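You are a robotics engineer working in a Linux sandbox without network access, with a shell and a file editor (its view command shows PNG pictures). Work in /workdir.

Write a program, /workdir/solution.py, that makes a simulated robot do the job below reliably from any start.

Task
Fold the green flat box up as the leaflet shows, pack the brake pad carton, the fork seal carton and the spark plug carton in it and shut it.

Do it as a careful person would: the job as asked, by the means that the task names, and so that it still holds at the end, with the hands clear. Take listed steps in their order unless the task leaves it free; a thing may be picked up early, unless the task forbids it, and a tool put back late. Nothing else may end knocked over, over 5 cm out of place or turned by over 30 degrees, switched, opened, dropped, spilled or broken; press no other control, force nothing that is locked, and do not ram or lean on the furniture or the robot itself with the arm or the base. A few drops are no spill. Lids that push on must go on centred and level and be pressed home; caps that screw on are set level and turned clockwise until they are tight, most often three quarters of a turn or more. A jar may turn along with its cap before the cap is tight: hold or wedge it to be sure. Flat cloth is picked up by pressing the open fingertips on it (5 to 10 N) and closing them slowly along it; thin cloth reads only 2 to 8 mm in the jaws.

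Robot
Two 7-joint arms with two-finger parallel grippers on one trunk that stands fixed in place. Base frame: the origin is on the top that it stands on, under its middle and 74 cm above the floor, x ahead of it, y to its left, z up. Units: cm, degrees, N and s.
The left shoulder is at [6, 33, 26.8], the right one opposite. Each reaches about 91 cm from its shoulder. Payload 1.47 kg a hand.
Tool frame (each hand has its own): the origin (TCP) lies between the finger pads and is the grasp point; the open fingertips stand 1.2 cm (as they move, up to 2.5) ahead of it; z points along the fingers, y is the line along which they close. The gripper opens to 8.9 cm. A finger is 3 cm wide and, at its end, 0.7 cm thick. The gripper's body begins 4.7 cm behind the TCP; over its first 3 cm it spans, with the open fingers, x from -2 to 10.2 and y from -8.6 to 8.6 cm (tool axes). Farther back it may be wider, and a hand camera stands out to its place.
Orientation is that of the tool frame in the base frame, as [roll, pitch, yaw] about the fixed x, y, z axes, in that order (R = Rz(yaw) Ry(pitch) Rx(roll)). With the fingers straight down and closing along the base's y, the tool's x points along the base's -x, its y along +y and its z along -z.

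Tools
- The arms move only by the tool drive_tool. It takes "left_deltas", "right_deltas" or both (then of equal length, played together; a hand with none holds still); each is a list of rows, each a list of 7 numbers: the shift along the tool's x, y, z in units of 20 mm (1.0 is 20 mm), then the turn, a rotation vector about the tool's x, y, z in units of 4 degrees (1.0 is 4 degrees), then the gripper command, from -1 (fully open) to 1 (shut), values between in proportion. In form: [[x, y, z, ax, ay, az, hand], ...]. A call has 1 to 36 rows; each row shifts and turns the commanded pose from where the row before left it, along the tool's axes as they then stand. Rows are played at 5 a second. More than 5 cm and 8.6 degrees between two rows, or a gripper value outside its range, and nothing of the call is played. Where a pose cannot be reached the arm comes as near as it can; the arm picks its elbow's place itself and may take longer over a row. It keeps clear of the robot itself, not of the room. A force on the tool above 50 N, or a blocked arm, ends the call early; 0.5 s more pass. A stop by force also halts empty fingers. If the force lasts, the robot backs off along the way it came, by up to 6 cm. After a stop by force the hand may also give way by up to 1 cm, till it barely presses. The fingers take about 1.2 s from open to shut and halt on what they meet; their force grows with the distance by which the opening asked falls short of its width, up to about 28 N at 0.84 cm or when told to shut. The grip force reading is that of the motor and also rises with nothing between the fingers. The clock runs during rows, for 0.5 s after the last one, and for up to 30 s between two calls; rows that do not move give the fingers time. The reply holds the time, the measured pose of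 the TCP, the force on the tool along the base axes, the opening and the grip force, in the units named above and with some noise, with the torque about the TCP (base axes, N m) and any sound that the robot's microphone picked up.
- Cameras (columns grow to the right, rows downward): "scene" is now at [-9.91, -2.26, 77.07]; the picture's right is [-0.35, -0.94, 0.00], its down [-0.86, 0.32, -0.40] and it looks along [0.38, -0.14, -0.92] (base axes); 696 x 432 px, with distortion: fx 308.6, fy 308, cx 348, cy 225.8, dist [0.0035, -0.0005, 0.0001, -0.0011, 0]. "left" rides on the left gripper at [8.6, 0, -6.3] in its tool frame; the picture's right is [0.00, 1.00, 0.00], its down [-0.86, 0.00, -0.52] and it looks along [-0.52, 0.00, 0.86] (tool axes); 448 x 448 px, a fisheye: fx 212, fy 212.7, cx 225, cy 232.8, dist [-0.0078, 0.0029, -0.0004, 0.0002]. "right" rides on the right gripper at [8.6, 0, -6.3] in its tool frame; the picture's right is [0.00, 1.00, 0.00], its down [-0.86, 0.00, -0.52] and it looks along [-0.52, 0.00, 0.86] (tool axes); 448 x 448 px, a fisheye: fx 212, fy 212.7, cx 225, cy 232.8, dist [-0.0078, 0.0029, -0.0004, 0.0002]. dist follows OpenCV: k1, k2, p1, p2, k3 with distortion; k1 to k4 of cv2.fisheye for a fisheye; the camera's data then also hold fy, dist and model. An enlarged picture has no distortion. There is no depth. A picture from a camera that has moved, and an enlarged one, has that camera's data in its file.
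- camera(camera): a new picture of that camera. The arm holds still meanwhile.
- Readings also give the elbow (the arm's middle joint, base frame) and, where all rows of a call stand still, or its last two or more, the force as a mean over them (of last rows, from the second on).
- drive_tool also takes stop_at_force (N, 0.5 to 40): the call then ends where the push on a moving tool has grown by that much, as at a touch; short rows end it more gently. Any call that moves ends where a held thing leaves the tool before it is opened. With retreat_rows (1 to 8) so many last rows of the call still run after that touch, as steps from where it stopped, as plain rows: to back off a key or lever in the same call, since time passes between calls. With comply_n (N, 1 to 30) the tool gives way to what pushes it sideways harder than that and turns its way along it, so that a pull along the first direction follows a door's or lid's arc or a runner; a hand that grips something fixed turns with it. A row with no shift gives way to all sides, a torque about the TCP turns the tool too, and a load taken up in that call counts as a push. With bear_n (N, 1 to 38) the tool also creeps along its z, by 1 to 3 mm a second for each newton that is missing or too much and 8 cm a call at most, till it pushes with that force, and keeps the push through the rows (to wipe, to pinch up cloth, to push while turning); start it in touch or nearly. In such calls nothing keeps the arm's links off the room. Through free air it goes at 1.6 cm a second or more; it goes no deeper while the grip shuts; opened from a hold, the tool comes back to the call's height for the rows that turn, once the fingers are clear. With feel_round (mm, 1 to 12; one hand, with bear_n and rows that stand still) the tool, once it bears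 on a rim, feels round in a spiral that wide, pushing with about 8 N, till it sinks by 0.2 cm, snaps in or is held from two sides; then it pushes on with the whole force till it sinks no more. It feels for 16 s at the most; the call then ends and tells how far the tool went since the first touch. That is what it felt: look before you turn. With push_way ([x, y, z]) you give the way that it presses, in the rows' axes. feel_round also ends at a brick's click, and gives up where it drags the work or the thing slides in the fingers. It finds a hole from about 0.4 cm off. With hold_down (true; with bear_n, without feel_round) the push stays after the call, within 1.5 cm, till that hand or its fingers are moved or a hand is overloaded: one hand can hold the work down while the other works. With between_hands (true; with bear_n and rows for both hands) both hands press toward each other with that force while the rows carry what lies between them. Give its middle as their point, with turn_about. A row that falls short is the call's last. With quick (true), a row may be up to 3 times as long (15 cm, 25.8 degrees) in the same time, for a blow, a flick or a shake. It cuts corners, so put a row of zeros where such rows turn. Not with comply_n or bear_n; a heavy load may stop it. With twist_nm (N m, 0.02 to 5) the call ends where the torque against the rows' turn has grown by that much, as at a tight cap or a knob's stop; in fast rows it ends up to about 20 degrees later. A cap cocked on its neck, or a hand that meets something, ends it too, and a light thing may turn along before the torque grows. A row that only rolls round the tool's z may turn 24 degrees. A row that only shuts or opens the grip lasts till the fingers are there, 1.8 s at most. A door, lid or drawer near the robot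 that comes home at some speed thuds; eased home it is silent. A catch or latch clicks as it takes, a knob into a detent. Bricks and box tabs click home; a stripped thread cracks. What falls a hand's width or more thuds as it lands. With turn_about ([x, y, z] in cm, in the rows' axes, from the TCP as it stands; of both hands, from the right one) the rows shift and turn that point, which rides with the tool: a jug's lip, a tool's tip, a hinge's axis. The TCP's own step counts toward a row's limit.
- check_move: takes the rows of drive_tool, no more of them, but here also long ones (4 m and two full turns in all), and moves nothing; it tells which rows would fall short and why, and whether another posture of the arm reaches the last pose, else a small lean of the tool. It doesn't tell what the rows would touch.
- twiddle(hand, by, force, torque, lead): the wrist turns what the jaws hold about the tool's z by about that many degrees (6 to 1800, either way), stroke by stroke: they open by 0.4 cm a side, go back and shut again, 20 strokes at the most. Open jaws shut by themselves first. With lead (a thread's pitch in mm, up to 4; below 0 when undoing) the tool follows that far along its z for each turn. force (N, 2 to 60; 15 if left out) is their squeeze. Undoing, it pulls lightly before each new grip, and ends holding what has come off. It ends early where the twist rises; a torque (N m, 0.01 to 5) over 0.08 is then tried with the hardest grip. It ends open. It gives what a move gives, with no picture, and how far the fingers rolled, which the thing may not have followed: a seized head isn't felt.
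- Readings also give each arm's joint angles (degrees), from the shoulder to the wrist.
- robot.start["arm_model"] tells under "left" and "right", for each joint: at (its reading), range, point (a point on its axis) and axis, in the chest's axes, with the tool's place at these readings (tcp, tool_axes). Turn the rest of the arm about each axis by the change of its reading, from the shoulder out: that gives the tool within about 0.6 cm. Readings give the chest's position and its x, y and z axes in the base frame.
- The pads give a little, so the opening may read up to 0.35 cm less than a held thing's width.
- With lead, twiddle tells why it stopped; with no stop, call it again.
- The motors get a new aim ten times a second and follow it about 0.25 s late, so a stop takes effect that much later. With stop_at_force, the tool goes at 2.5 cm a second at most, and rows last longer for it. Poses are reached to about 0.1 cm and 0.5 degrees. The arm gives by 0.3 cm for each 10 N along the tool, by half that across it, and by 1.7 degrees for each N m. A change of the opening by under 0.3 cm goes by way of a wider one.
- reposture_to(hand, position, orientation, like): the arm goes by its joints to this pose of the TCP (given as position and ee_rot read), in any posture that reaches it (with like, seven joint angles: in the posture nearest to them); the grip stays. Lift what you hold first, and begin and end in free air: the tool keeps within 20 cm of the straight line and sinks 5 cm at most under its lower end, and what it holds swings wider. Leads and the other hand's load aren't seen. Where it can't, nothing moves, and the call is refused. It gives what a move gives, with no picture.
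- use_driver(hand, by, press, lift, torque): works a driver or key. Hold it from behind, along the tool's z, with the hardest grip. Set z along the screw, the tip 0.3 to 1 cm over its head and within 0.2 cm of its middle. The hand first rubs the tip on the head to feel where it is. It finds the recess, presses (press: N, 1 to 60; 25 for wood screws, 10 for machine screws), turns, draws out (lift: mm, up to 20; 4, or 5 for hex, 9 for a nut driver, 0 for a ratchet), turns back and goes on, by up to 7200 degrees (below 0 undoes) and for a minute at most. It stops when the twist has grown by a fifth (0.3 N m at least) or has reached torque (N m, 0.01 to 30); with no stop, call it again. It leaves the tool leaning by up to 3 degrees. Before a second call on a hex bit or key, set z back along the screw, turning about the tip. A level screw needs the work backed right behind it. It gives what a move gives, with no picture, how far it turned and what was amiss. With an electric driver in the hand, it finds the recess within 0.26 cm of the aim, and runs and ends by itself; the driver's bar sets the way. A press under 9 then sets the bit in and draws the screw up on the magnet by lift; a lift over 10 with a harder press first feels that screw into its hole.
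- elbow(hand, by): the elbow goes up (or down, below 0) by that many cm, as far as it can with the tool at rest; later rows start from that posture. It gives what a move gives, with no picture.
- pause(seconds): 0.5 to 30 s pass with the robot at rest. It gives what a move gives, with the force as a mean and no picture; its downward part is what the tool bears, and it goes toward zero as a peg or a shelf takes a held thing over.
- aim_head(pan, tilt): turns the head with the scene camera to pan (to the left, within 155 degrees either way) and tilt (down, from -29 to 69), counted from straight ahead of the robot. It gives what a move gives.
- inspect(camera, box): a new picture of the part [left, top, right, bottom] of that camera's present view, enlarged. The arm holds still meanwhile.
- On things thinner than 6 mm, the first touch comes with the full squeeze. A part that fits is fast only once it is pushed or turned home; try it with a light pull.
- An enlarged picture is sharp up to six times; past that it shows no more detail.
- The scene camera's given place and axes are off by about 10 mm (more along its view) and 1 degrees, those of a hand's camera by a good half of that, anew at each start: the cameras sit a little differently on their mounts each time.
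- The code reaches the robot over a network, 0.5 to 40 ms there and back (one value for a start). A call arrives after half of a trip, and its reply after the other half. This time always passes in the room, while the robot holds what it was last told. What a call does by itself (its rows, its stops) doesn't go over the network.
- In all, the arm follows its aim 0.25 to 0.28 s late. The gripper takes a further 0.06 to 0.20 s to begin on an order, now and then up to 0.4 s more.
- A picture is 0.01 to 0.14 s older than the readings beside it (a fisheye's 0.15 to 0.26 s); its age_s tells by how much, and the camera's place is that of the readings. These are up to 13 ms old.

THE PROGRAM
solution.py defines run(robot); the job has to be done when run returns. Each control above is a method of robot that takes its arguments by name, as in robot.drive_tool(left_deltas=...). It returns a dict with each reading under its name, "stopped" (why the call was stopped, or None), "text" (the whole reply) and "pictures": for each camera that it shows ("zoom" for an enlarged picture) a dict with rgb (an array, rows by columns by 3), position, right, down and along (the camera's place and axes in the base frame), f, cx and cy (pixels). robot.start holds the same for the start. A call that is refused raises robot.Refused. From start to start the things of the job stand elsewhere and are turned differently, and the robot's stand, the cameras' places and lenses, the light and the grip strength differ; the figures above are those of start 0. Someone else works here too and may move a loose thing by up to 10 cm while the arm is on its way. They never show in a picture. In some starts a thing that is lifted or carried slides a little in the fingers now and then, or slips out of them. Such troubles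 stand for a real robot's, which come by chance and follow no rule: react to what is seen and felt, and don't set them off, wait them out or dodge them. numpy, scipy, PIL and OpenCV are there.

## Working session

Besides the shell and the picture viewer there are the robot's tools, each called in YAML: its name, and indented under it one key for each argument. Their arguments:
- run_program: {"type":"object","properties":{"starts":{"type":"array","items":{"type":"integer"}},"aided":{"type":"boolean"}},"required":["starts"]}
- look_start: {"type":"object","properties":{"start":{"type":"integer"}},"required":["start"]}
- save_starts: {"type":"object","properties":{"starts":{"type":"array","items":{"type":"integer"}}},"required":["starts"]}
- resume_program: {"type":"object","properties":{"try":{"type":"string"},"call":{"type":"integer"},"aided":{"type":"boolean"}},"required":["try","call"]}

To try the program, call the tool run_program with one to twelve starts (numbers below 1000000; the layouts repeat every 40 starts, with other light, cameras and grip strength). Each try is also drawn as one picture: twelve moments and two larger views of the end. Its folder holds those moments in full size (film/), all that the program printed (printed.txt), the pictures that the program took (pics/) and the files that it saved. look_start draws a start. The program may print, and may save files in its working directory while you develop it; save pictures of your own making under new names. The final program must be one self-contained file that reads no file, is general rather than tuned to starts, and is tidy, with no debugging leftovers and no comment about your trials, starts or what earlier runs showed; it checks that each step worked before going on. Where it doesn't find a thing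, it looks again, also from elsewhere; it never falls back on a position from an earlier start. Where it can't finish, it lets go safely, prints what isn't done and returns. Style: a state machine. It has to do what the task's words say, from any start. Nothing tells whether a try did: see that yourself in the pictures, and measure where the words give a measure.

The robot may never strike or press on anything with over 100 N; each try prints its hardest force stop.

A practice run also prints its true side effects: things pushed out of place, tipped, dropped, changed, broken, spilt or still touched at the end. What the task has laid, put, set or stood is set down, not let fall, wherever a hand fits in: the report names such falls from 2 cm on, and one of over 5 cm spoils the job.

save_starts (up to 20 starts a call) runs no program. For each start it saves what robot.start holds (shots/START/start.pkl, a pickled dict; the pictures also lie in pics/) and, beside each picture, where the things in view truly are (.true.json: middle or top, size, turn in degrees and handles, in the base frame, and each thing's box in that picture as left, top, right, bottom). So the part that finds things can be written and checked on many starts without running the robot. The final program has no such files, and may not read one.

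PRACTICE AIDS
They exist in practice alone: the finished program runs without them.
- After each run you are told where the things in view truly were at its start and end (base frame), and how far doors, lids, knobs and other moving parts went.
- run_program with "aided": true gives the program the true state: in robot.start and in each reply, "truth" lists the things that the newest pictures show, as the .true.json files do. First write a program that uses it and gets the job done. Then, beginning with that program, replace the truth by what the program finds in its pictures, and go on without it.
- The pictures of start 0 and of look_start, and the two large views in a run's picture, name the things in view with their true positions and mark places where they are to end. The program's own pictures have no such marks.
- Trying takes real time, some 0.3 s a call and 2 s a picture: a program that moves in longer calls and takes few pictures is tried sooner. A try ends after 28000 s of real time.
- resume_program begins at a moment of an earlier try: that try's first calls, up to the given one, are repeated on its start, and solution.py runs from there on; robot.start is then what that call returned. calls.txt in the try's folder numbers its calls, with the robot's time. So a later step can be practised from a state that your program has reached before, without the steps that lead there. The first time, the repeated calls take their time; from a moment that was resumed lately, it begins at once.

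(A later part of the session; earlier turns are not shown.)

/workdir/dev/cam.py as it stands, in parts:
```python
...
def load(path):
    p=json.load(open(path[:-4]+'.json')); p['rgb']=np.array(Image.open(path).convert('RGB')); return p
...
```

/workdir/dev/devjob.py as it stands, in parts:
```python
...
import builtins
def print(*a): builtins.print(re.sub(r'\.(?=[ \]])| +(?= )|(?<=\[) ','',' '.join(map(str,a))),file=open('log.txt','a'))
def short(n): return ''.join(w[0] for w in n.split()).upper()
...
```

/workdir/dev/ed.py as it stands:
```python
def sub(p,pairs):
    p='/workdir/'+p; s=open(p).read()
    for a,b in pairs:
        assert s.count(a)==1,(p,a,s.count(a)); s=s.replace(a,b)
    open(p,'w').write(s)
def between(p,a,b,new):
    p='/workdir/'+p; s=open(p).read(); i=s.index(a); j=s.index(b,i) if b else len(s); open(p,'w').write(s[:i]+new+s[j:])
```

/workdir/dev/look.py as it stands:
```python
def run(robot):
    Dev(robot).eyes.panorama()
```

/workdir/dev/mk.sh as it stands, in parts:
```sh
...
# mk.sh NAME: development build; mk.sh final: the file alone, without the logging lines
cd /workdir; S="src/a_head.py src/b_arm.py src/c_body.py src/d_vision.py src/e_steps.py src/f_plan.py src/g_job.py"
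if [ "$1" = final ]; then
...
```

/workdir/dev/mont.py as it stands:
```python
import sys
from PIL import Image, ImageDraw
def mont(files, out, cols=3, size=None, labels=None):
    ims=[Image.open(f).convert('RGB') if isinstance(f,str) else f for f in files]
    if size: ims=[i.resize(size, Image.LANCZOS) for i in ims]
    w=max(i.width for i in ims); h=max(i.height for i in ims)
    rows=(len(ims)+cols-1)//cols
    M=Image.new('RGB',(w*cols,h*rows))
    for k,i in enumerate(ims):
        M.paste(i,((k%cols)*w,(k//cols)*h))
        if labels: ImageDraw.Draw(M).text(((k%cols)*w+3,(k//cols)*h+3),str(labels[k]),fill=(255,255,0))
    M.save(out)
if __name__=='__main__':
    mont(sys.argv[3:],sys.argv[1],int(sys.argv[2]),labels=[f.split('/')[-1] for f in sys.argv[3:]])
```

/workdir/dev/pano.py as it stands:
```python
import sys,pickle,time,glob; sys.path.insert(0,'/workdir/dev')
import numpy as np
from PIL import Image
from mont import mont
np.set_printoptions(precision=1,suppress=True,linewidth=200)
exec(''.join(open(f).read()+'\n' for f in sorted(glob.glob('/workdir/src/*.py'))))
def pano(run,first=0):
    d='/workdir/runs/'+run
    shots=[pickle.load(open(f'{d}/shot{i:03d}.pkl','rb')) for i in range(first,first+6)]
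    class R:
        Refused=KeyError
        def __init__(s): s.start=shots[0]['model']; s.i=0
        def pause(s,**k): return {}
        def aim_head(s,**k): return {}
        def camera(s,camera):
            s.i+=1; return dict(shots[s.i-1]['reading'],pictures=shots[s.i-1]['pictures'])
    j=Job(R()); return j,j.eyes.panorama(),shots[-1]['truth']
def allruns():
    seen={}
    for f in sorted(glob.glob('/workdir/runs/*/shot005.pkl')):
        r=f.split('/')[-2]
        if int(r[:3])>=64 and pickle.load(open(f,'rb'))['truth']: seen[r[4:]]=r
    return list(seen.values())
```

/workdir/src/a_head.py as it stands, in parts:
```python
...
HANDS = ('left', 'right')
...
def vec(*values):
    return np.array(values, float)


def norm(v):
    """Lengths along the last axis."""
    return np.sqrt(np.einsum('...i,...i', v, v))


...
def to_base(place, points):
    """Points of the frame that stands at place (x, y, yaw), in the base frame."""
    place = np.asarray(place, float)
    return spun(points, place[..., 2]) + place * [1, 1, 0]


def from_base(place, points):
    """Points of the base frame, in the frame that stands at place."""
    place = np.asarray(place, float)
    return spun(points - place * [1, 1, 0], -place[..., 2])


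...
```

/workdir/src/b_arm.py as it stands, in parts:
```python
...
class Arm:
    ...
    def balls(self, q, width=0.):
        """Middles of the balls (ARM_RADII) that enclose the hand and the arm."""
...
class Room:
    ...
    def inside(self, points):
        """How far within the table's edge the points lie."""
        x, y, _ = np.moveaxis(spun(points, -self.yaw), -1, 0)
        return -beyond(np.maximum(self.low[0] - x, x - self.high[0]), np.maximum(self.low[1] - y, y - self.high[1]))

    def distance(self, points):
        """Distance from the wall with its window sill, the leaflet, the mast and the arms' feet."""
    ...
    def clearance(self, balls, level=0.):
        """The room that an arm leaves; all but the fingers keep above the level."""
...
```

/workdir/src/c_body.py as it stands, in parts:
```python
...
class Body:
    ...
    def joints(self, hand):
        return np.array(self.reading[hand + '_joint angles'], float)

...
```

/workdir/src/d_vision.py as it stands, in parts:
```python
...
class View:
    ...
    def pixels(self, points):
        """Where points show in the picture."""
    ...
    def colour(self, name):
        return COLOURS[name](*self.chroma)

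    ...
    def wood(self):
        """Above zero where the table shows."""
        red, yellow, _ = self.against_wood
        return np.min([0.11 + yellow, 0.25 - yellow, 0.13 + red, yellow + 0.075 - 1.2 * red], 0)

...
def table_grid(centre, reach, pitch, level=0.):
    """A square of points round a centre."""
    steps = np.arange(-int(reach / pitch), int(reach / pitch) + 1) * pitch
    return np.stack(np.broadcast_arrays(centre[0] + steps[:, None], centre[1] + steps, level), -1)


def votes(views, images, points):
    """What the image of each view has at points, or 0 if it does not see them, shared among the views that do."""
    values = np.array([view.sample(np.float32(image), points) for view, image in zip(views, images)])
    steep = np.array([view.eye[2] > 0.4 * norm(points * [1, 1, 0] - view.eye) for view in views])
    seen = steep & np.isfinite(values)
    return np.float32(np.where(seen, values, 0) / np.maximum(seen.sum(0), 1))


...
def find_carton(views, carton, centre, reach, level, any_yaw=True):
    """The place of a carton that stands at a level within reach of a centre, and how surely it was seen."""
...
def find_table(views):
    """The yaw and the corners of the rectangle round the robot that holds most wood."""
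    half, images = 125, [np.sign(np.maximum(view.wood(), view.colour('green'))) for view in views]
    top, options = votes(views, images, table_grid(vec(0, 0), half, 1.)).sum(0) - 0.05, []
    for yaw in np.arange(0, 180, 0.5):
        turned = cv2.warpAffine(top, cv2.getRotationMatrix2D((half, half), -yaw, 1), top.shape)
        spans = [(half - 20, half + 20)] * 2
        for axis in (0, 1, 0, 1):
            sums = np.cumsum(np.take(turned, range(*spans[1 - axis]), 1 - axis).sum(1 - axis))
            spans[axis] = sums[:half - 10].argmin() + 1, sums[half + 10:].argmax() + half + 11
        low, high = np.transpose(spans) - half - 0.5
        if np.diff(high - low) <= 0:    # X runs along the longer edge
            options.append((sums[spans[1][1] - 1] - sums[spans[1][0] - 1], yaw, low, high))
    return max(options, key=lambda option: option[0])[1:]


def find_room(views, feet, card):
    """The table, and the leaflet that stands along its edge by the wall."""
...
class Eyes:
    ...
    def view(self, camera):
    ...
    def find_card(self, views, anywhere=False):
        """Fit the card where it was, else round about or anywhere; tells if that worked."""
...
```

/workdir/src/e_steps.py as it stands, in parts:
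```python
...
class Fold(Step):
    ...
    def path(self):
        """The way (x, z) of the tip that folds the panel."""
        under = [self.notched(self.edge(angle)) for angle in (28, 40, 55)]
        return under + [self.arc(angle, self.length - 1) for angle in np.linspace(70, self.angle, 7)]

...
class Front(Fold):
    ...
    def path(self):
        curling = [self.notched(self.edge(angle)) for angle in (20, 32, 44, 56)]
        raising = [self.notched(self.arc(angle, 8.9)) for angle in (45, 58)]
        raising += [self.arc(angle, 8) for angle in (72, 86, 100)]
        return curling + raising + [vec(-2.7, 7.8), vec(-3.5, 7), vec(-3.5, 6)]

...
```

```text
start 2038: the program ran to its end; ended at 10 s after 13 calls; force stops 0; side effects: none; picture: runs/070_start2038/film.png
truly, at the start (base frame, cm): green flat box middle [39.3, -53.9, 0.2], turned -52.0 degrees; brake pad carton middle [38.7, -26.8, 1.1], turned 33.0 degrees; green flat box inside top [39.4, -53.8, 0.3], turned -52.0 degrees; fork seal carton middle [53.9, -21.6, 1.0], turned 44.0 degrees; spark plug carton middle [25.8, -36.7, 1.2], turned 30.0 degrees; green flat box inner wall middle [26.6, -63.6, 0.2], turned to -0.0 degrees (shut 90.0, open 0.0); green flat box wall top middle [28.7, -62.0, 0.2], turned to -0.0 degrees (shut 90.0, open 0.0); green flat box front wall middle [30.9, -60.3, 0.2], turned to -0.0 degrees (shut 90.0, open 0.0); green flat box left lid wing middle [49.2, -32.3, 0.2], turned to 0.0 degrees (shut 90.0, open 0.0); box leaflet middle [76.0, -16.9, 13.3], turned -45.0 degrees; green flat box right front ear middle [38.1, -70.0, 0.2], turned to -0.0 degrees (shut 90.0, open 0.0); green flat box left front ear middle [23.4, -50.8, 0.2],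 turned to -0.0 degrees (shut 90.0, open 0.0); green flat box left back ear middle [40.3, -37.9, 0.2], turned to 0.0 degrees (shut 90.0, open 0.0); green flat box lid flap middle [63.3, -35.4, 0.2], turned to 0.0 degrees (shut 90.0, open 0.0); green flat box right side middle [46.6, -63.4, 0.2], turned to 0.0 degrees (shut 90.0, open 0.0); green flat box lid middle [55.6, -41.3, 0.2], turned to 0.0 degrees (shut 90.0, open 0.0)
truly, at the end (base frame, cm): green flat box middle [39.3, -53.9, 0.2], turned -52.0 degrees; brake pad carton middle [38.7, -26.8, 1.1], turned 33.0 degrees; green flat box inside top [39.4, -53.8, 0.3], turned -52.0 degrees; fork seal carton middle [53.9, -21.6, 1.0], turned 44.0 degrees; spark plug carton middle [25.8, -36.7, 1.2], turned 30.0 degrees; green flat box inner wall middle [26.6, -63.6, 0.2], turned to -0.0 degrees (shut 90.0, open 0.0); green flat box wall top middle [28.7, -62.0, 0.2], turned to -0.0 degrees (shut 90.0, open 0.0); green flat box front wall middle [30.9, -60.3, 0.2], turned to -0.0 degrees (shut 90.0, open 0.0); green flat box left lid wing middle [49.2, -32.3, 0.2], turned to 0.0 degrees (shut 90.0, open 0.0); box leaflet middle [76.0, -16.9, 13.3], turned -45.0 degrees; green flat box right front ear middle [38.1, -70.0, 0.2], turned to -0.0 degrees (shut 90.0, open 0.0); green flat box left front ear middle [23.4, -50.8, 0.2], turned to -0.0 degrees (shut 90.0, open 0.0); green flat box left back ear middle [40.3, -37.9, 0.2], turned to 0.0 degrees (shut 90.0, open 0.0); green flat box lid flap middle [63.3, -35.4, 0.2], turned to 0.0 degrees (shut 90.0, open 0.0); green flat box right side middle [46.6, -63.4, 0.2], turned to 0.0 degrees (shut 90.0, open 0.0); green flat box lid middle [55.6, -41.3, 0.2],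 turned to 0.0 degrees (shut 90.0, open 0.0)
truly, parts that move: green flat box inner wall turns from 90 (shut) to 0 (open) degrees: -0 at the start, -0 to -0 on the way, -0 at the end; green flat box wall top turns from 90 (shut) to 0 (open) degrees: -0 at the start, -0 to -0 on the way, -0 at the end; green flat box front wall turns from 90 (shut) to 0 (open) degrees: -0 at the start, -0 to -0 on the way, -0 at the end; green flat box left lid wing turns from 90 (shut) to 0 (open) degrees: 0 at the start, 0 to 0 on the way, 0 at the end; green flat box right front ear turns from 90 (shut) to 0 (open) degrees: -0 at the start, -0 to -0 on the way, -0 at the end; green flat box left front ear turns from 90 (shut) to 0 (open) degrees: -0 at the start, -0 to -0 on the way, -0 at the end; green flat box left back ear turns from 90 (shut) to 0 (open) degrees: 0 at the start, 0 to 0 on the way, 0 at the end; green flat box lid flap turns from 90 (shut) to 0 (open) degrees: 0 at the start, 0 to 0 on the way, 0 at the end

start 2039: the program ran to its end; ended at 10 s after 13 calls; force stops 0; side effects: none; picture: runs/070_start2039/film.png
truly, at the start (base frame, cm): green flat box middle [46.7, -55.5, 0.2], turned -20.0 degrees; brake pad carton middle [36.7, -17.8, 1.1], turned -165.0 degrees; green flat box inside top [46.8, -55.3, 0.3], turned -20.0 degrees; fork seal carton middle [49.9, -13.0, 1.0], turned -120.0 degrees; spark plug carton middle [30.4, -36.3, 1.2], turned 97.0 degrees; green flat box left side middle [35.4, -51.4, 0.2], turned to 0.0 degrees (shut 90.0, open 0.0); green flat box left front ear middle [31.8, -61.5, 0.2], turned to -0.0 degrees (shut 90.0, open 0.0); green flat box left back ear middle [39.0, -41.5, 0.2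], turned to 0.0 degrees (shut 90.0, open 0.0); green flat box front wall middle [43.1, -65.4, 0.2], turned to -0.0 degrees (shut 90.0, open 0.0); green flat box wall top middle [42.2, -68.0, 0.2], turned to -0.0 degrees (shut 90.0, open 0.0); green flat box back wall middle [50.3, -45.5, 0.2], turned to -0.0 degrees (shut 90.0, open 0.0); green flat box inner wall middle [41.3, -70.5, 0.2], turned to 0.0 degrees (shut 90.0, open 0.0); green flat box left lid wing middle [43.5, -32.0, 0.2], turned to 0.0 degrees (shut 90.0, open 0.0); box leaflet middle [71.8, -14.4, 13.3], turned -46.0 degrees; green flat box right side middle [58.1, -59.6, 0.2], turned to 0.0 degrees (shut 90.0, open 0.0); green flat box lid middle [53.8, -36.1, 0.2], turned to 0.0 degrees (shut 90.0, open 0.0)
truly, at the end (base frame, cm): green flat box middle [46.7, -55.5, 0.2], turned -20.0 degrees; brake pad carton middle [36.7, -17.8, 1.1], turned -165.0 degrees; green flat box inside top [46.8, -55.3, 0.3], turned -20.0 degrees; fork seal carton middle [49.9, -13.0, 1.0], turned -120.0 degrees; spark plug carton middle [30.4, -36.3, 1.2], turned 97.0 degrees; green flat box left side middle [35.4, -51.4, 0.2], turned to 0.0 degrees (shut 90.0, open 0.0); green flat box left front ear middle [31.8, -61.5, 0.2], turned to -0.0 degrees (shut 90.0, open 0.0); green flat box left back ear middle [39.0, -41.5, 0.2], turned to 0.0 degrees (shut 90.0, open 0.0); green flat box front wall middle [43.1, -65.4, 0.2], turned to -0.0 degrees (shut 90.0, open 0.0); green flat box wall top middle [42.2, -68.0, 0.2], turned to -0.0 degrees (shut 90.0, open 0.0); green flat box back wall middle [50.3, -45.5, 0.2], turned to -0.0 degrees (shut 90.0, open 0.0); green flat box inner wall middle [41.3, -70.5,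 0.2], turned to 0.0 degrees (shut 90.0, open 0.0); green flat box left lid wing middle [43.5, -32.0, 0.2], turned to 0.0 degrees (shut 90.0, open 0.0); box leaflet middle [71.8, -14.4, 13.3], turned -46.0 degrees; green flat box right side middle [58.1, -59.6, 0.2], turned to 0.0 degrees (shut 90.0, open 0.0); green flat box lid middle [53.8, -36.1, 0.2], turned to 0.0 degrees (shut 90.0, open 0.0)
truly, parts that move: green flat box left side turns from 90 (shut) to 0 (open) degrees: 0 at the start, 0 to 0 on the way, 0 at the end; green flat box left front ear turns from 90 (shut) to 0 (open) degrees: -0 at the start, -0 to -0 on the way, -0 at the end; green flat box left back ear turns from 90 (shut) to 0 (open) degrees: 0 at the start, 0 to 0 on the way, 0 at the end; green flat box front wall turns from 90 (shut) to 0 (open) degrees: -0 at the start, -0 to -0 on the way, -0 at the end; green flat box wall top turns from 90 (shut) to 0 (open) degrees: -0 at the start, -0 to -0 on the way, -0 at the end; green flat box back wall turns from 90 (shut) to 0 (open) degrees: -0 at the start, -0 to -0 on the way, -0 at the end; green flat box inner wall turns from 90 (shut) to 0 (open) degrees: 0 at the start, 0 to 0 on the way, 0 at the end; green flat box left lid wing turns from 90 (shut) to 0 (open) degrees: 0 at the start, 0 to 0 on the way, 0 at the end

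start 2010: the program ran to its end; ended at 10 s after 13 calls; force stops 0; side effects: none; picture: runs/070_start2010/film.png
truly, at the start (base frame, cm): green flat box middle [50.4, -55.3, 0.2], turned -46.0 degrees; brake pad carton middle [36.7, -26.9, 1.1], turned -63.0 degrees; green flat box inside top [50.6, -55.2, 0.3], turned -46.0 degrees; fork seal carton middle [28.6, -36.6, 1.0], turned -48.0 degrees; spark plug carton middle [43.0, -16.4, 1.2], turned 54.0 degrees; green flat box left side middle [42.1, -46.6, 0.2], turned to 0.0 degrees (shut 90.0, open 0.0); green flat box left front ear middle [34.3, -54.0, 0.2], turned to -0.0 degrees (shut 90.0, open 0.0); green flat box left back ear middle [49.7, -39.3, 0.2], turned to 0.0 degrees (shut 90.0, open 0.0); green flat box front wall middle [42.8, -62.6, 0.2], turned to -0.0 degrees (shut 90.0, open 0.0); green flat box wall top middle [40.8, -64.5, 0.2], turned to -0.0 degrees (shut 90.0, open 0.0); green flat box back wall middle [58.1, -48.0, 0.2], turned to -0.0 degrees (shut 90.0, open 0.0); green flat box inner wall middle [38.9, -66.3, 0.2], turned to 0.0 degrees (shut 90.0, open 0.0); green flat box left lid wing middle [58.0, -32.8, 0.2], turned to 0.0 degrees (shut 90.0, open 0.0); green flat box right side middle [58.8, -64.0, 0.2], turned to 0.0 degrees (shut 90.0, open 0.0); green flat box lid middle [65.4, -41.0, 0.2], turned to 0.0 degrees (shut 90.0, open 0.0); green flat box right front ear middle [51.0, -71.4, 0.2], turned to -0.0 degrees (shut 90.0, open 0.0)
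truly, at the end (base frame, cm): green flat box middle [50.4, -55.3, 0.2], turned -46.0 degrees; brake pad carton middle [36.7, -26.9, 1.1], turned -63.0 degrees; green flat box inside top [50.6, -55.2, 0.3], turned -46.0 degrees; fork seal carton middle [28.6, -36.6, 1.0], turned -48.0 degrees; spark plug carton middle [43.0, -16.4, 1.2], turned 54.0 degrees; green flat box left side middle [42.1, -46.6, 0.2], turned to 0.0 degrees (shut 90.0, open 0.0); green flat box left front ear middle [34.3, -54.0, 0.2], turned to -0.0 degrees (shut 90.0, open 0.0); green flat box left back ear middle [49.7, -39.3, 0.2], turned to 0.0 degrees (shut 90.0, open 0.0); green flat box front wall middle [42.8, -62.6, 0.2], turned to -0.0 degrees (shut 90.0, open 0.0); green flat box wall top middle [40.8, -64.5, 0.2], turned to -0.0 degrees (shut 90.0, open 0.0); green flat box back wall middle [58.1, -48.0, 0.2], turned to -0.0 degrees (shut 90.0, open 0.0); green flat box inner wall middle [38.9, -66.3, 0.2], turned to 0.0 degrees (shut 90.0, open 0.0); green flat box left lid wing middle [58.0, -32.8, 0.2], turned to 0.0 degrees (shut 90.0, open 0.0); green flat box right side middle [58.8, -64.0, 0.2], turned to 0.0 degrees (shut 90.0, open 0.0); green flat box lid middle [65.4, -41.0, 0.2], turned to 0.0 degrees (shut 90.0, open 0.0); green flat box right front ear middle [51.0, -71.4, 0.2], turned to -0.0 degrees (shut 90.0, open 0.0)
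truly, parts that move: green flat box left side turns from 90 (shut) to 0 (open) degrees: 0 at the start, 0 to 0 on the way, 0 at the end; green flat box left front ear turns from 90 (shut) to 0 (open) degrees: -0 at the start, -0 to -0 on the way, -0 at the end; green flat box left back ear turns from 90 (shut) to 0 (open) degrees: 0 at the start, 0 to 0 on the way, 0 at the end; green flat box front wall turns from 90 (shut) to 0 (open) degrees: -0 at the start, -0 to -0 on the way, -0 at the end; green flat box wall top turns from 90 (shut) to 0 (open) degrees: -0 at the start, -0 to -0 on the way, -0 at the end; green flat box back wall turns from 90 (shut) to 0 (open) degrees: -0 at the start, -0 to -0 on the way, -0 at the end; green flat box inner wall turns from 90 (shut) to 0 (open) degrees: 0 at the start, 0 to 0 on the way, 0 at the end; green flat box left lid wing turns from 90 (shut) to 0 (open) degrees: 0 at the start, 0 to 0 on the way, 0 at the end

start 2032: the program ran to its end; ended at 10 s after 13 calls; force stops 0; side effects: none; picture: runs/070_start2032/film.png
truly, at the start (base frame, cm): green flat box middle [47.4, -57.6, 0.2], turned -47.0 degrees; brake pad carton middle [32.2, -32.0, 1.1], turned 95.0 degrees; green flat box inside top [47.5, -57.5, 0.3], turned -47.0 degrees; fork seal carton middle [51.5, -19.1, 1.0], turned -119.0 degrees; spark plug carton middle [41.0, -22.7, 1.2], turned 26.0 degrees; green flat box left side middle [39.1, -48.8, 0.2], turned to 0.0 degrees (shut 90.0, open 0.0); green flat box left back ear middle [46.7, -41.6, 0.2], turned to 0.0 degrees (shut 90.0, open 0.0); green flat box back wall middle [55.0, -50.3, 0.2], turned to -0.0 degrees (shut 90.0, open 0.0); green flat box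 left front ear middle [31.3, -56.2, 0.2], turned to -0.0 degrees (shut 90.0, open 0.0); green flat box front wall middle [39.7, -64.9, 0.2], turned to -0.0 degrees (shut 90.0, open 0.0); green flat box left lid wing middle [55.0, -35.2, 0.2], turned to 0.0 degrees (shut 90.0, open 0.0); green flat box wall top middle [37.7, -66.7, 0.2], turned to -0.0 degrees (shut 90.0, open 0.0); green flat box lid middle [62.4, -43.4, 0.2], turned to 0.0 degrees (shut 90.0, open 0.0); green flat box inner wall middle [35.7, -68.6, 0.2], turned to 0.0 degrees (shut 90.0, open 0.0); green flat box right side middle [55.6, -66.4, 0.2], turned to 0.0 degrees (shut 90.0, open 0.0); green flat box right back ear middle [63.3, -59.1, 0.2], turned to 0.0 degrees (shut 90.0, open 0.0)
truly, at the end (base frame, cm): green flat box middle [47.4, -57.6, 0.2], turned -47.0 degrees; brake pad carton middle [32.2, -32.0, 1.1], turned 95.0 degrees; green flat box inside top [47.5, -57.5, 0.3], turned -47.0 degrees; fork seal carton middle [51.5, -19.1, 1.0], turned -119.0 degrees; spark plug carton middle [41.0, -22.7, 1.2], turned 26.0 degrees; green flat box left side middle [39.1, -48.8, 0.2], turned to 0.0 degrees (shut 90.0, open 0.0); green flat box left back ear middle [46.7, -41.6, 0.2], turned to 0.0 degrees (shut 90.0, open 0.0); green flat box back wall middle [55.0, -50.3, 0.2], turned to -0.0 degrees (shut 90.0, open 0.0); green flat box left front ear middle [31.3, -56.2, 0.2], turned to -0.0 degrees (shut 90.0, open 0.0); green flat box front wall middle [39.7, -64.9, 0.2], turned to -0.0 degrees (shut 90.0, open 0.0); green flat box left lid wing middle [55.0, -35.2, 0.2], turned to 0.0 degrees (shut 90.0, open 0.0); green flat box wall top middle [37.7, -66.7, 0.2], turned to -0.0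 degrees (shut 90.0, open 0.0); green flat box lid middle [62.4, -43.4, 0.2], turned to 0.0 degrees (shut 90.0, open 0.0); green flat box inner wall middle [35.7, -68.6, 0.2], turned to 0.0 degrees (shut 90.0, open 0.0); green flat box right side middle [55.6, -66.4, 0.2], turned to 0.0 degrees (shut 90.0, open 0.0); green flat box right back ear middle [63.3, -59.1, 0.2], turned to 0.0 degrees (shut 90.0, open 0.0)
truly, parts that move: green flat box left side turns from 90 (shut) to 0 (open) degrees: 0 at the start, 0 to 0 on the way, 0 at the end; green flat box left back ear turns from 90 (shut) to 0 (open) degrees: 0 at the start, 0 to 0 on the way, 0 at the end; green flat box back wall turns from 90 (shut) to 0 (open) degrees: -0 at the start, -0 to -0 on the way, -0 at the end; green flat box left front ear turns from 90 (shut) to 0 (open) degrees: -0 at the start, -0 to -0 on the way, -0 at the end; green flat box front wall turns from 90 (shut) to 0 (open) degrees: -0 at the start, -0 to -0 on the way, -0 at the end; green flat box left lid wing turns from 90 (shut) to 0 (open) degrees: 0 at the start, 0 to 0 on the way, 0 at the end; green flat box wall top turns from 90 (shut) to 0 (open) degrees: -0 at the start, -0 to -0 on the way, -0 at the end; green flat box lid turns from 90 (shut) to 0 (open) degrees: 0 at the start, 0 to 0 on the way, 0 at the end

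start 2066: the program ran to its end; ended at 10 s after 13 calls; force stops 0; side effects: none; picture: runs/070_start2066/film.png
truly, at the start (base frame, cm): green flat box middle [52.4, -60.1, 0.2], turned -60.0 degrees; brake pad carton middle [39.6, -30.6, 1.1], turned 0.0 degrees; green flat box inside top [52.5, -60.0, 0.3], turned -60.0 degrees; fork seal carton middle [32.1, -40.9, 1.0], turned 96.0 degrees; spark plug carton middle [55.9, -21.4, 1.2], turned 27.0 degrees; green flat box left front ear middle [37.0, -55.1, 0.2], turned to -0.0 degrees (shut 90.0, open 0.0); green flat box left side middle [46.3, -49.7, 0.2], turned to 0.0 degrees (shut 90.0, open 0.0); green flat box wall top middle [40.9, -66.8, 0.2], turned to -0.0 degrees (shut 90.0, open 0.0); green flat box front wall middle [43.2, -65.4, 0.2], turned to -0.0 degrees (shut 90.0, open 0.0); green flat box inner wall middle [38.5, -68.2, 0.2], turned to 0.0 degrees (shut 90.0, open 0.0); green flat box left back ear middle [55.4, -44.4, 0.2], turned to 0.0 degrees (shut 90.0, open 0.0); green flat box back wall middle [61.5, -54.8, 0.2], turned to -0.0 degrees (shut 90.0, open 0.0); box leaflet middle [78.5, -20.7, 13.3], turned -44.0 degrees; green flat box right front ear middle [49.2, -75.9, 0.2], turned to -0.0 degrees (shut 90.0, open 0.0); green flat box right side middle [58.4, -70.5, 0.2], turned to 0.0 degrees (shut 90.0, open 0.0); green flat box left lid wing middle [64.9, -40.0, 0.2], turned to 0.0 degrees (shut 90.0, open 0.0)
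truly, at the end (base frame, cm): green flat box middle [52.4, -60.1, 0.2], turned -60.0 degrees; brake pad carton middle [39.6, -30.6, 1.1], turned 0.0 degrees; green flat box inside top [52.5, -60.0, 0.3], turned -60.0 degrees; fork seal carton middle [32.1, -40.9, 1.0], turned 96.0 degrees; spark plug carton middle [55.9, -21.4, 1.2], turned 27.0 degrees; green flat box left front ear middle [37.0, -55.1, 0.2], turned to -0.0 degrees (shut 90.0, open 0.0); green flat box left side middle [46.3, -49.7, 0.2], turned to 0.0 degrees (shut 90.0, open 0.0); green flat box wall top middle [40.9, -66.8, 0.2], turned to -0.0 degrees (shut 90.0, open 0.0); green flat box front wall middle [43.2, -65.4, 0.2], turned to -0.0 degrees (shut 90.0, open 0.0); green flat box inner wall middle [38.5, -68.2, 0.2], turned to 0.0 degrees (shut 90.0, open 0.0); green flat box left back ear middle [55.4, -44.4, 0.2], turned to 0.0 degrees (shut 90.0, open 0.0); green flat box back wall middle [61.5, -54.8, 0.2], turned to -0.0 degrees (shut 90.0, open 0.0); box leaflet middle [78.5, -20.7, 13.3], turned -44.0 degrees; green flat box right front ear middle [49.2, -75.9, 0.2], turned to -0.0 degrees (shut 90.0, open 0.0); green flat box right side middle [58.4, -70.5, 0.2], turned to 0.0 degrees (shut 90.0, open 0.0); green flat box left lid wing middle [64.9, -40.0, 0.2], turned to 0.0 degrees (shut 90.0, open 0.0)
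truly, parts that move: green flat box left front ear turns from 90 (shut) to 0 (open) degrees: -0 at the start, -0 to -0 on the way, -0 at the end; green flat box left side turns from 90 (shut) to 0 (open) degrees: 0 at the start, 0 to 0 on the way, 0 at the end; green flat box wall top turns from 90 (shut) to 0 (open) degrees: -0 at the start, -0 to -0 on the way, -0 at the end; green flat box front wall turns from 90 (shut) to 0 (open) degrees: -0 at the start, -0 to -0 on the way, -0 at the end; green flat box inner wall turns from 90 (shut) to 0 (open) degrees: 0 at the start, 0 to 0 on the way, 0 at the end; green flat box left back ear turns from 90 (shut) to 0 (open) degrees: 0 at the start, 0 to 0 on the way, 0 at the end; green flat box back wall turns from 90 (shut) to 0 (open) degrees: -0 at the start, -0 to -0 on the way, -0 at the end; green flat box right front ear turns from 90 (shut) to 0 (open) degrees: -0 at the start, -0 to -0 on the way, -0 at the end

start 2028: the program ran to its end; ended at 10 s after 13 calls; force stops 0; side effects: none; picture: runs/070_start2028/film.png
truly, at the start (base frame, cm): green flat box middle [40.9, -57.1, 0.2], turned -51.0 degrees; brake pad carton middle [33.7, -19.4, 1.1], turned -40.0 degrees; green flat box inside top [41.0, -56.9, 0.3], turned -51.0 degrees; fork seal carton middle [40.5, -12.6, 1.0], turned -65.0 degrees; spark plug carton middle [44.0, -25.7, 1.2], turned -132.0 degrees; green flat box left side middle [33.3, -47.6, 0.2], turned to 0.0 degrees (shut 90.0, open 0.0); green flat box left front ear middle [24.9, -54.4, 0.2], turned to -0.0 degrees (shut 90.0, open 0.0); green flat box left back ear middle [41.5, -41.1, 0.2], turned to 0.0 degrees (shut 90.0, open 0.0);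 green flat box front wall middle [32.6, -63.7, 0.2], turned to -0.0 degrees (shut 90.0, open 0.0); green flat box wall top middle [30.5, -65.4, 0.2], turned to -0.0 degrees (shut 90.0, open 0.0); green flat box back wall middle [49.1, -50.4, 0.2], turned to -0.0 degrees (shut 90.0, open 0.0); green flat box inner wall middle [28.4, -67.1, 0.2], turned to -0.0 degrees (shut 90.0, open 0.0); green flat box right side middle [48.4, -66.5, 0.2], turned to 0.0 degrees (shut 90.0, open 0.0); green flat box left lid wing middle [50.3, -35.3, 0.2], turned to 0.0 degrees (shut 90.0, open 0.0); green flat box right front ear middle [40.0, -73.2, 0.2], turned to -0.0 degrees (shut 90.0, open 0.0); green flat box lid middle [57.0, -44.2, 0.2], turned to 0.0 degrees (shut 90.0, open 0.0)
truly, at the end (base frame, cm): green flat box middle [40.9, -57.1, 0.2], turned -51.0 degrees; brake pad carton middle [33.7, -19.4, 1.1], turned -40.0 degrees; green flat box inside top [41.0, -56.9, 0.3], turned -51.0 degrees; fork seal carton middle [40.5, -12.6, 1.0], turned -65.0 degrees; spark plug carton middle [44.0, -25.7, 1.2], turned -132.0 degrees; green flat box left side middle [33.3, -47.6, 0.2], turned to 0.0 degrees (shut 90.0, open 0.0); green flat box left front ear middle [24.9, -54.4, 0.2], turned to -0.0 degrees (shut 90.0, open 0.0); green flat box left back ear middle [41.5, -41.1, 0.2], turned to 0.0 degrees (shut 90.0, open 0.0); green flat box front wall middle [32.6, -63.7, 0.2], turned to -0.0 degrees (shut 90.0, open 0.0); green flat box wall top middle [30.5, -65.4, 0.2], turned to -0.0 degrees (shut 90.0, open 0.0); green flat box back wall middle [49.1, -50.4, 0.2], turned to -0.0 degrees (shut 90.0, open 0.0); green flat box inner wall middle [28.4, -67.1, 0.2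], turned to -0.0 degrees (shut 90.0, open 0.0); green flat box right side middle [48.4, -66.5, 0.2], turned to 0.0 degrees (shut 90.0, open 0.0); green flat box left lid wing middle [50.3, -35.3, 0.2], turned to 0.0 degrees (shut 90.0, open 0.0); green flat box right front ear middle [40.0, -73.2, 0.2], turned to -0.0 degrees (shut 90.0, open 0.0); green flat box lid middle [57.0, -44.2, 0.2], turned to 0.0 degrees (shut 90.0, open 0.0)
truly, parts that move: green flat box left side turns from 90 (shut) to 0 (open) degrees: 0 at the start, 0 to 0 on the way, 0 at the end; green flat box left front ear turns from 90 (shut) to 0 (open) degrees: -0 at the start, -0 to -0 on the way, -0 at the end; green flat box left back ear turns from 90 (shut) to 0 (open) degrees: 0 at the start, 0 to 0 on the way, 0 at the end; green flat box front wall turns from 90 (shut) to 0 (open) degrees: -0 at the start, -0 to -0 on the way, -0 at the end; green flat box wall top turns from 90 (shut) to 0 (open) degrees: -0 at the start, -0 to -0 on the way, -0 at the end; green flat box back wall turns from 90 (shut) to 0 (open) degrees: -0 at the start, -0 to -0 on the way, -0 at the end; green flat box inner wall turns from 90 (shut) to 0 (open) degrees: -0 at the start, -0 to -0 on the way, -0 at the end; green flat box right side turns from 90 (shut) to 0 (open) degrees: 0 at the start, 0 to 0 on the way, 0 at the end
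```

```bash
cd /workdir; export OMP_NUM_THREADS=1 OPENBLAS_NUM_THREADS=1; python - <<'E'
import sys; sys.path.insert(0,'dev')
from ed import *
sub('src/d_vision.py',[("""            spans[axis] = sums[:half - 10]""","""            sums += 5 * (sums - ndimage.gaussian_filter1d(sums, 3))     # an edge is sharp, whereas glare fades in
            spans[axis] = sums[:half - 10]""")])
E
cat > /tmp/p2.py <<'E'
exec(open('/workdir/dev/pano.py').read())
from multiprocessing import Pool
def one(run):
    j,V,T=pano(run); ok=j.eyes.find_card(V,anywhere=True); r=j.body.room=find_room(V,[a.foot for a in j.body.arms.values()],j.card)
    L=T.get('box leaflet'); le=from_base(vec(*L['centre'][:2],L['yaw']),r.leaflet)[:2] if L else ''
    cl=min(r.clearance(j.body.balls(h,j.body.joints(h))) for h in HANDS)
    out=f'{run[9:]:5s}{"" if ok else "NOCARD"} {r.yaw} {r.low} {r.high-r.low} L{le} c{cl:.0f}'
    for c in j.cartons:
        t=T[c.name]; p,q=find_carton(V,c,j.place,55,0); e=norm(p[:2]-t['centre'][:2])
        opens=[v.open.copy() for v in V]
        for v in V:
            pts=v.pixels(to_base(vec(*t['centre'][:2],t['yaw']),np.array(list(itertools.product((-.6,.6),(-.7,.7),(0,1))))*c.size))
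            cv2.fillConvexPoly(v.open,cv2.convexHull(np.int32(pts)),0.)
        p2,q2=find_carton(V,c,j.place,55,0); m=vec(*p2[:2],1)
        for v,o in zip(V,opens): v.open=o
        out+=f' {c.colour[0]}{100*q:.0f}{"!" if e>1.5 else ""}/{100*q2:.0f}{"x" if min(r.inside(m),r.distance(m))<-3 else ""}'
    return re.sub(r'\.(?=[ \]])| +(?= )|(?<=\[) ','',out)
with Pool(2) as p:
    for o in p.imap(one,sys.argv[1:] or allruns()): print(o,flush=True)
E
timeout 570 python /tmp/p2.py > /tmp/p2.out; cat /tmp/p2.out
```

```text
0 315.0 [-95.5 -27.5] [158 80] L[-0 -0.1] c11 b91/0x y82/0x r88/0x
12 44.5 [-55.5 -36.5] [158 79] L[-1 -0.1] c13 b97/9x y92/0x r89/0x
15 90.0 [-110.5 -51.5] [158 80] L c14 b98/0 y91/-0 r86/0
2 314.0 [-65.5 -27.5] [158 80] L c11 b98/49x y83/5 r85/0x
23 314.5 [-95.5 -27.5] [158 80] L[0.1 0.6] c9 b98/41 y87/0 r84/0x
27 90.0 [-115.5 -46.5] [159 80] L c18 b98/73x y87/0x r96/0x
3 315.0 [-55.5 -27.5] [163 80] L c9 b95/0x y87/42x r71/-0x
7 90.0 [-100.5 -52.5] [158 82] L c16 b96/0x y89/0x r86/0x
8 315.0 [-65.5 -27.5] [159 81] L[0.8 0.7] c11 b96/0x y77/14 r90/6x
9 90.0 [-99.5 -51.5] [157 80] L c17 b95/3 y90/0x r94/0x
11 315.0 [-95.5 -27.5] [158 80] L[-0 -0.1] c8 b97/0 y80/0x r84/0x
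16 90.0 [-115.5 -46.5] [158 80] L c15 b98/0x y84/0x r90/0x
24 90.0 [-115.5 -47.5] [158 81] L c18 b94/3x y89/0x r97/0x
25 315.0 [-95.5 -27.5] [158 80] L[0.4 0.6] c11 b96/0 y86/0x r92/0x
33 314.5 [-55.5 -27.5] [158 80] L c11 b96/19x y80/0 r90/0x
49 90.0 [-100.5 -52.5] [158 81] L c17 b96/0x y87/0x r87/0
41 315.0 [-55.5 -27.5] [158 80] L[0 0.1] c9 b97/0x y70/0x r86/0x
44 314.5 [-55.5 -27.5] [158 80] L c11 b96/0x y87/0x r88/0x
45 315.0 [-64.5 -27.5] [158 80] L[0.8 -0.2] c8 b95/0x y65/0x r71/0x
46 315.0 [-65.5 -27.5] [158 80] L c11 b93/0x y82/0x r91/0x
51 NOCARD 314.0 [-95.5 -25.5] [160 80] L[2.7 0.2] c13 b34!/11 y14!/14 r37!/0
53 314.5 [-60.5 -26.5] [158 79] L c7 b94/0x y85/0x r89/0x
54 315.0 [-65.5 -27.5] [159 80] L[-0.5 -0.2] c11 b97/0x y84/0x r80/0x
59 90.0 [-110.5 -51.5] [158 80] L c16 b97/21 y90/0x r94/0x
63 314.5 [-95.5 -27.5] [158 79] L[-0.9 0.6] c7 b95/0x y76/0x r73/0x
73 315.0 [-55.5 -27.5] [158 79] L c10 b94/0x y89/0x r91/0x
57 314.5 [-65.5 -26.5] [158 79] L[-0.4 -0.4] c9 b96/0x y88/0x r88/0x
58 315.0 [-55.5 -27.5] [162 80] L c10 b97/0x y88/0x r85/0x
60 315.0 [-65.5 -27.5] [158 80] L c11 b96/3x y78/3 r86/4x
61 315.0 [-55.5 -27.5] [158 80] L c10 b97/0x y91/0x r90/1x
62 314.5 [-65.5 -27.5] [158 80] L c7 b97/0x y90/0x r90/0x
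66 315.0 [-55.5 -27.5] [160 54] L[-18.1 -26.1] c-12 b93/0x y47/0x r82/16x
68 315.0 [-66.5 -27.5] [160 81] L c12 b95/0x y86/0x r87/0x
71 90.0 [-115.5 -47.5] [158 81] L c17 b97/62x y88/19x r86/0x
76 90.0 [-110.5 -52.5] [158 81] L c16 b97/71 y88/0 r85/0
2010 315.0 [-65.5 -27.5] [159 80] L c9 b96/0x y76/5x r75/0x
2026 315.0 [-55.5 -27.5] [159 80] L[0.4 0.6] c9 b95/0x y58/0x r78/0x
2028 315.0 [-65.5 -27.5] [158 80] L c11 b97/0x y88/0x r87/0x
2029 315.0 [-60.5 -27.5] [159 80] L[0.4 0.2] c8 b96/0x y73/0x r73/0x
2030 315.0 [-65.5 -27.5] [158 80] L[0.5 0.3] c6 b97/0x y84/0x r87/-0x
2032 315.0 [-65.5 -27.5] [159 80] L c8 b95/0x y81/0x r88/36x
2034 315.0 [-55.5 -27.5] [159 80] L c11 b94/0x y91/0x r83/0x
2035 314.5 [-64.5 -25.5] [157 78] L c9 b86/14x y89/14 r83/0x
2037 315.0 [-55.5 -27.5] [159 81] L c12 b97/0x y86/0x r89/0x
2038 314.5 [-65.5 -27.5] [158 80] L[0.2 0.1] c10 b97/0x y93/-0x r80/0x
2039 315.0 [-65.5 -27.5] [159 80] L[0.5 0.9] c11 b89/0x y89/15x r78/0x
2066 315.0 [-55.5 -27.5] [159 80] L[0.3 -0.4] c7 b96/7x y84/0x r87/0x
```

```bash
cd /workdir; export OMP_NUM_THREADS=1 OPENBLAS_NUM_THREADS=1; cat > /tmp/p3.py <<'E'
exec(open('/workdir/dev/pano.py').read())
from multiprocessing import Pool
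def one(run):
    j,V,T=pano(run); images = [np.sign(np.maximum(view.wood(), view.colour('green'))) for view in V]
    return run[9:],votes(V, images, table_grid(vec(0, 0), 125, 1.))
with Pool(2) as p: pickle.dump(dict(p.map(one,allruns())),open('/tmp/tops.pkl','wb'))
E
python /tmp/p3.py; cat > /tmp/p4.py <<'E'
import pickle,numpy as np,cv2,re
from scipy import ndimage
np.set_printoptions(precision=0,suppress=True,linewidth=220)
D=pickle.load(open('/tmp/tops.pkl','rb')); half=125; TR={}
for l in open('/tmp/p2.out'):
    n=[float(x) for x in re.findall(r'-?[\d.]+',l)[:6]]; TR[l.split()[0]]=n[1],np.array(n[2:4]),np.array(n[2:4])+[158,80]
def margins(f,K,s):
    M={}
    for k,v in D.items():
        yaw,lo,hi=TR[k]; top=np.float32(f(v)); t=cv2.warpAffine(top, cv2.getRotationMatrix2D((half, half), -yaw, 1), top.shape)
        sp=np.int32(np.c_[lo,hi]+half+.5); m=[]
        for a in (0,1):
            sums=np.cumsum(np.take(t,range(*sp[1-a]),1-a).mean(1-a)); sums+=K*(sums-ndimage.gaussian_filter1d(sums,s)); sums/=(1+K*s/10); i=np.arange(len(sums))
            for sg,e,rng in((-1,sp[a][0]-1,i<half-10),(1,sp[a][1]-1,i>half+10)):
                m.append((sg*sums)[abs(i-e)<=3].max()-(sg*sums)[(abs(i-e)>7)&rng].max())
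        M[k]=m
    A=np.array(list(M.values())); ks=list(M)
    return ' '.join(f'{A[:,c].min():5.1f}({ks[A[:,c].argmin()]}) {np.median(A[:,c]):4.1f} |' for c in range(4))
for name,f in dict(mean=lambda v:v.sum(0)-.05,anyw=lambda v:np.where((v>0).any(0),1,v.sum(0))-.05,asym=lambda v:np.where(v>0,v,.5*v).sum(0)*1.33-.05,asym3=lambda v:np.where(v>0,v,.33*v).sum(0)*1.5-.05).items():
    for K,s in((0,3),(5,3),(15,3),(30,2),(60,2)): print(name,K,s,margins(f,K,s))
E
python /tmp/p4.py
```

```text
mean 0 3  -0.2(16)  5.0 |   0.6(2066)  3.1 |   3.9(27)  5.2 |  -4.3(66)  3.1 |
mean 5 3   0.7(16)  4.6 |   0.4(2066)  3.1 |   3.7(25)  4.8 |  -0.9(66)  3.3 |
mean 15 3   1.0(16)  4.5 |   0.4(2066)  3.0 |   3.3(25)  4.7 |   0.3(66)  3.0 |
mean 30 2   0.7(16)  3.9 |   0.5(2066)  2.5 |   2.9(25)  4.3 |   0.5(66)  2.6 |
mean 60 2   0.1(16)  3.4 |   0.5(2066)  2.4 |   2.8(25)  4.2 |   0.6(2035)  2.3 |
anyw 0 3  -0.3(16)  5.0 |  -1.1(41)  3.2 |   3.3(16)  5.2 |   0.7(2035)  3.6 |
anyw 5 3   0.6(16)  4.7 |  -0.7(33)  2.7 |   3.2(16)  5.0 |   0.8(2035)  3.6 |
anyw 15 3   0.9(16)  4.5 |  -0.5(41)  2.6 |   3.2(16)  4.9 |   1.0(2035)  3.5 |
anyw 30 2   0.7(16)  3.9 |  -0.5(41)  2.2 |   2.8(16)  4.4 |   1.2(2035)  2.9 |
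anyw 60 2   0.1(16)  3.4 |  -0.3(41)  1.9 |   2.8(16)  4.4 |   1.3(2035)  2.7 |
asym 0 3  -1.7(16)  3.1 |  -0.9(2066)  2.6 |   2.0(2)  4.0 |   1.4(2035)  3.1 |
asym 5 3  -0.6(16)  3.8 |  -0.5(2066)  2.9 |   2.9(2)  4.4 |   1.0(2035)  3.5 |
asym 15 3  -0.2(16)  4.0 |  -0.0(2066)  2.9 |   3.2(25)  4.6 |   0.9(2035)  3.5 |
asym 30 2  -0.1(16)  3.4 |   0.1(2066)  2.5 |   2.8(33)  4.1 |   0.8(2035)  3.1 |
asym 60 2  -0.0(16)  2.9 |   0.3(2035)  2.3 |   2.8(33)  4.2 |   0.7(2035)  2.9 |
asym3 0 3  -2.5(16)  1.9 |  -2.1(44)  1.7 |   1.0(2)  3.0 |   0.9(54)  2.3 |
asym3 5 3  -1.3(16)  3.3 |  -1.0(2066)  2.5 |   2.4(2)  4.0 |   1.3(2035)  3.1 |
asym3 15 3  -0.8(16)  3.7 |  -0.2(2066)  2.7 |   2.9(2)  4.4 |   1.0(2035)  3.3 |
asym3 30 2  -0.6(16)  3.0 |  -0.0(2066)  2.2 |   2.7(33)  4.0 |   0.8(2035)  2.9 |
asym3 60 2  -0.4(16)  2.6 |  -0.0(49)  2.2 |   2.7(25)  4.1 |   0.7(2035)  2.9 |
```

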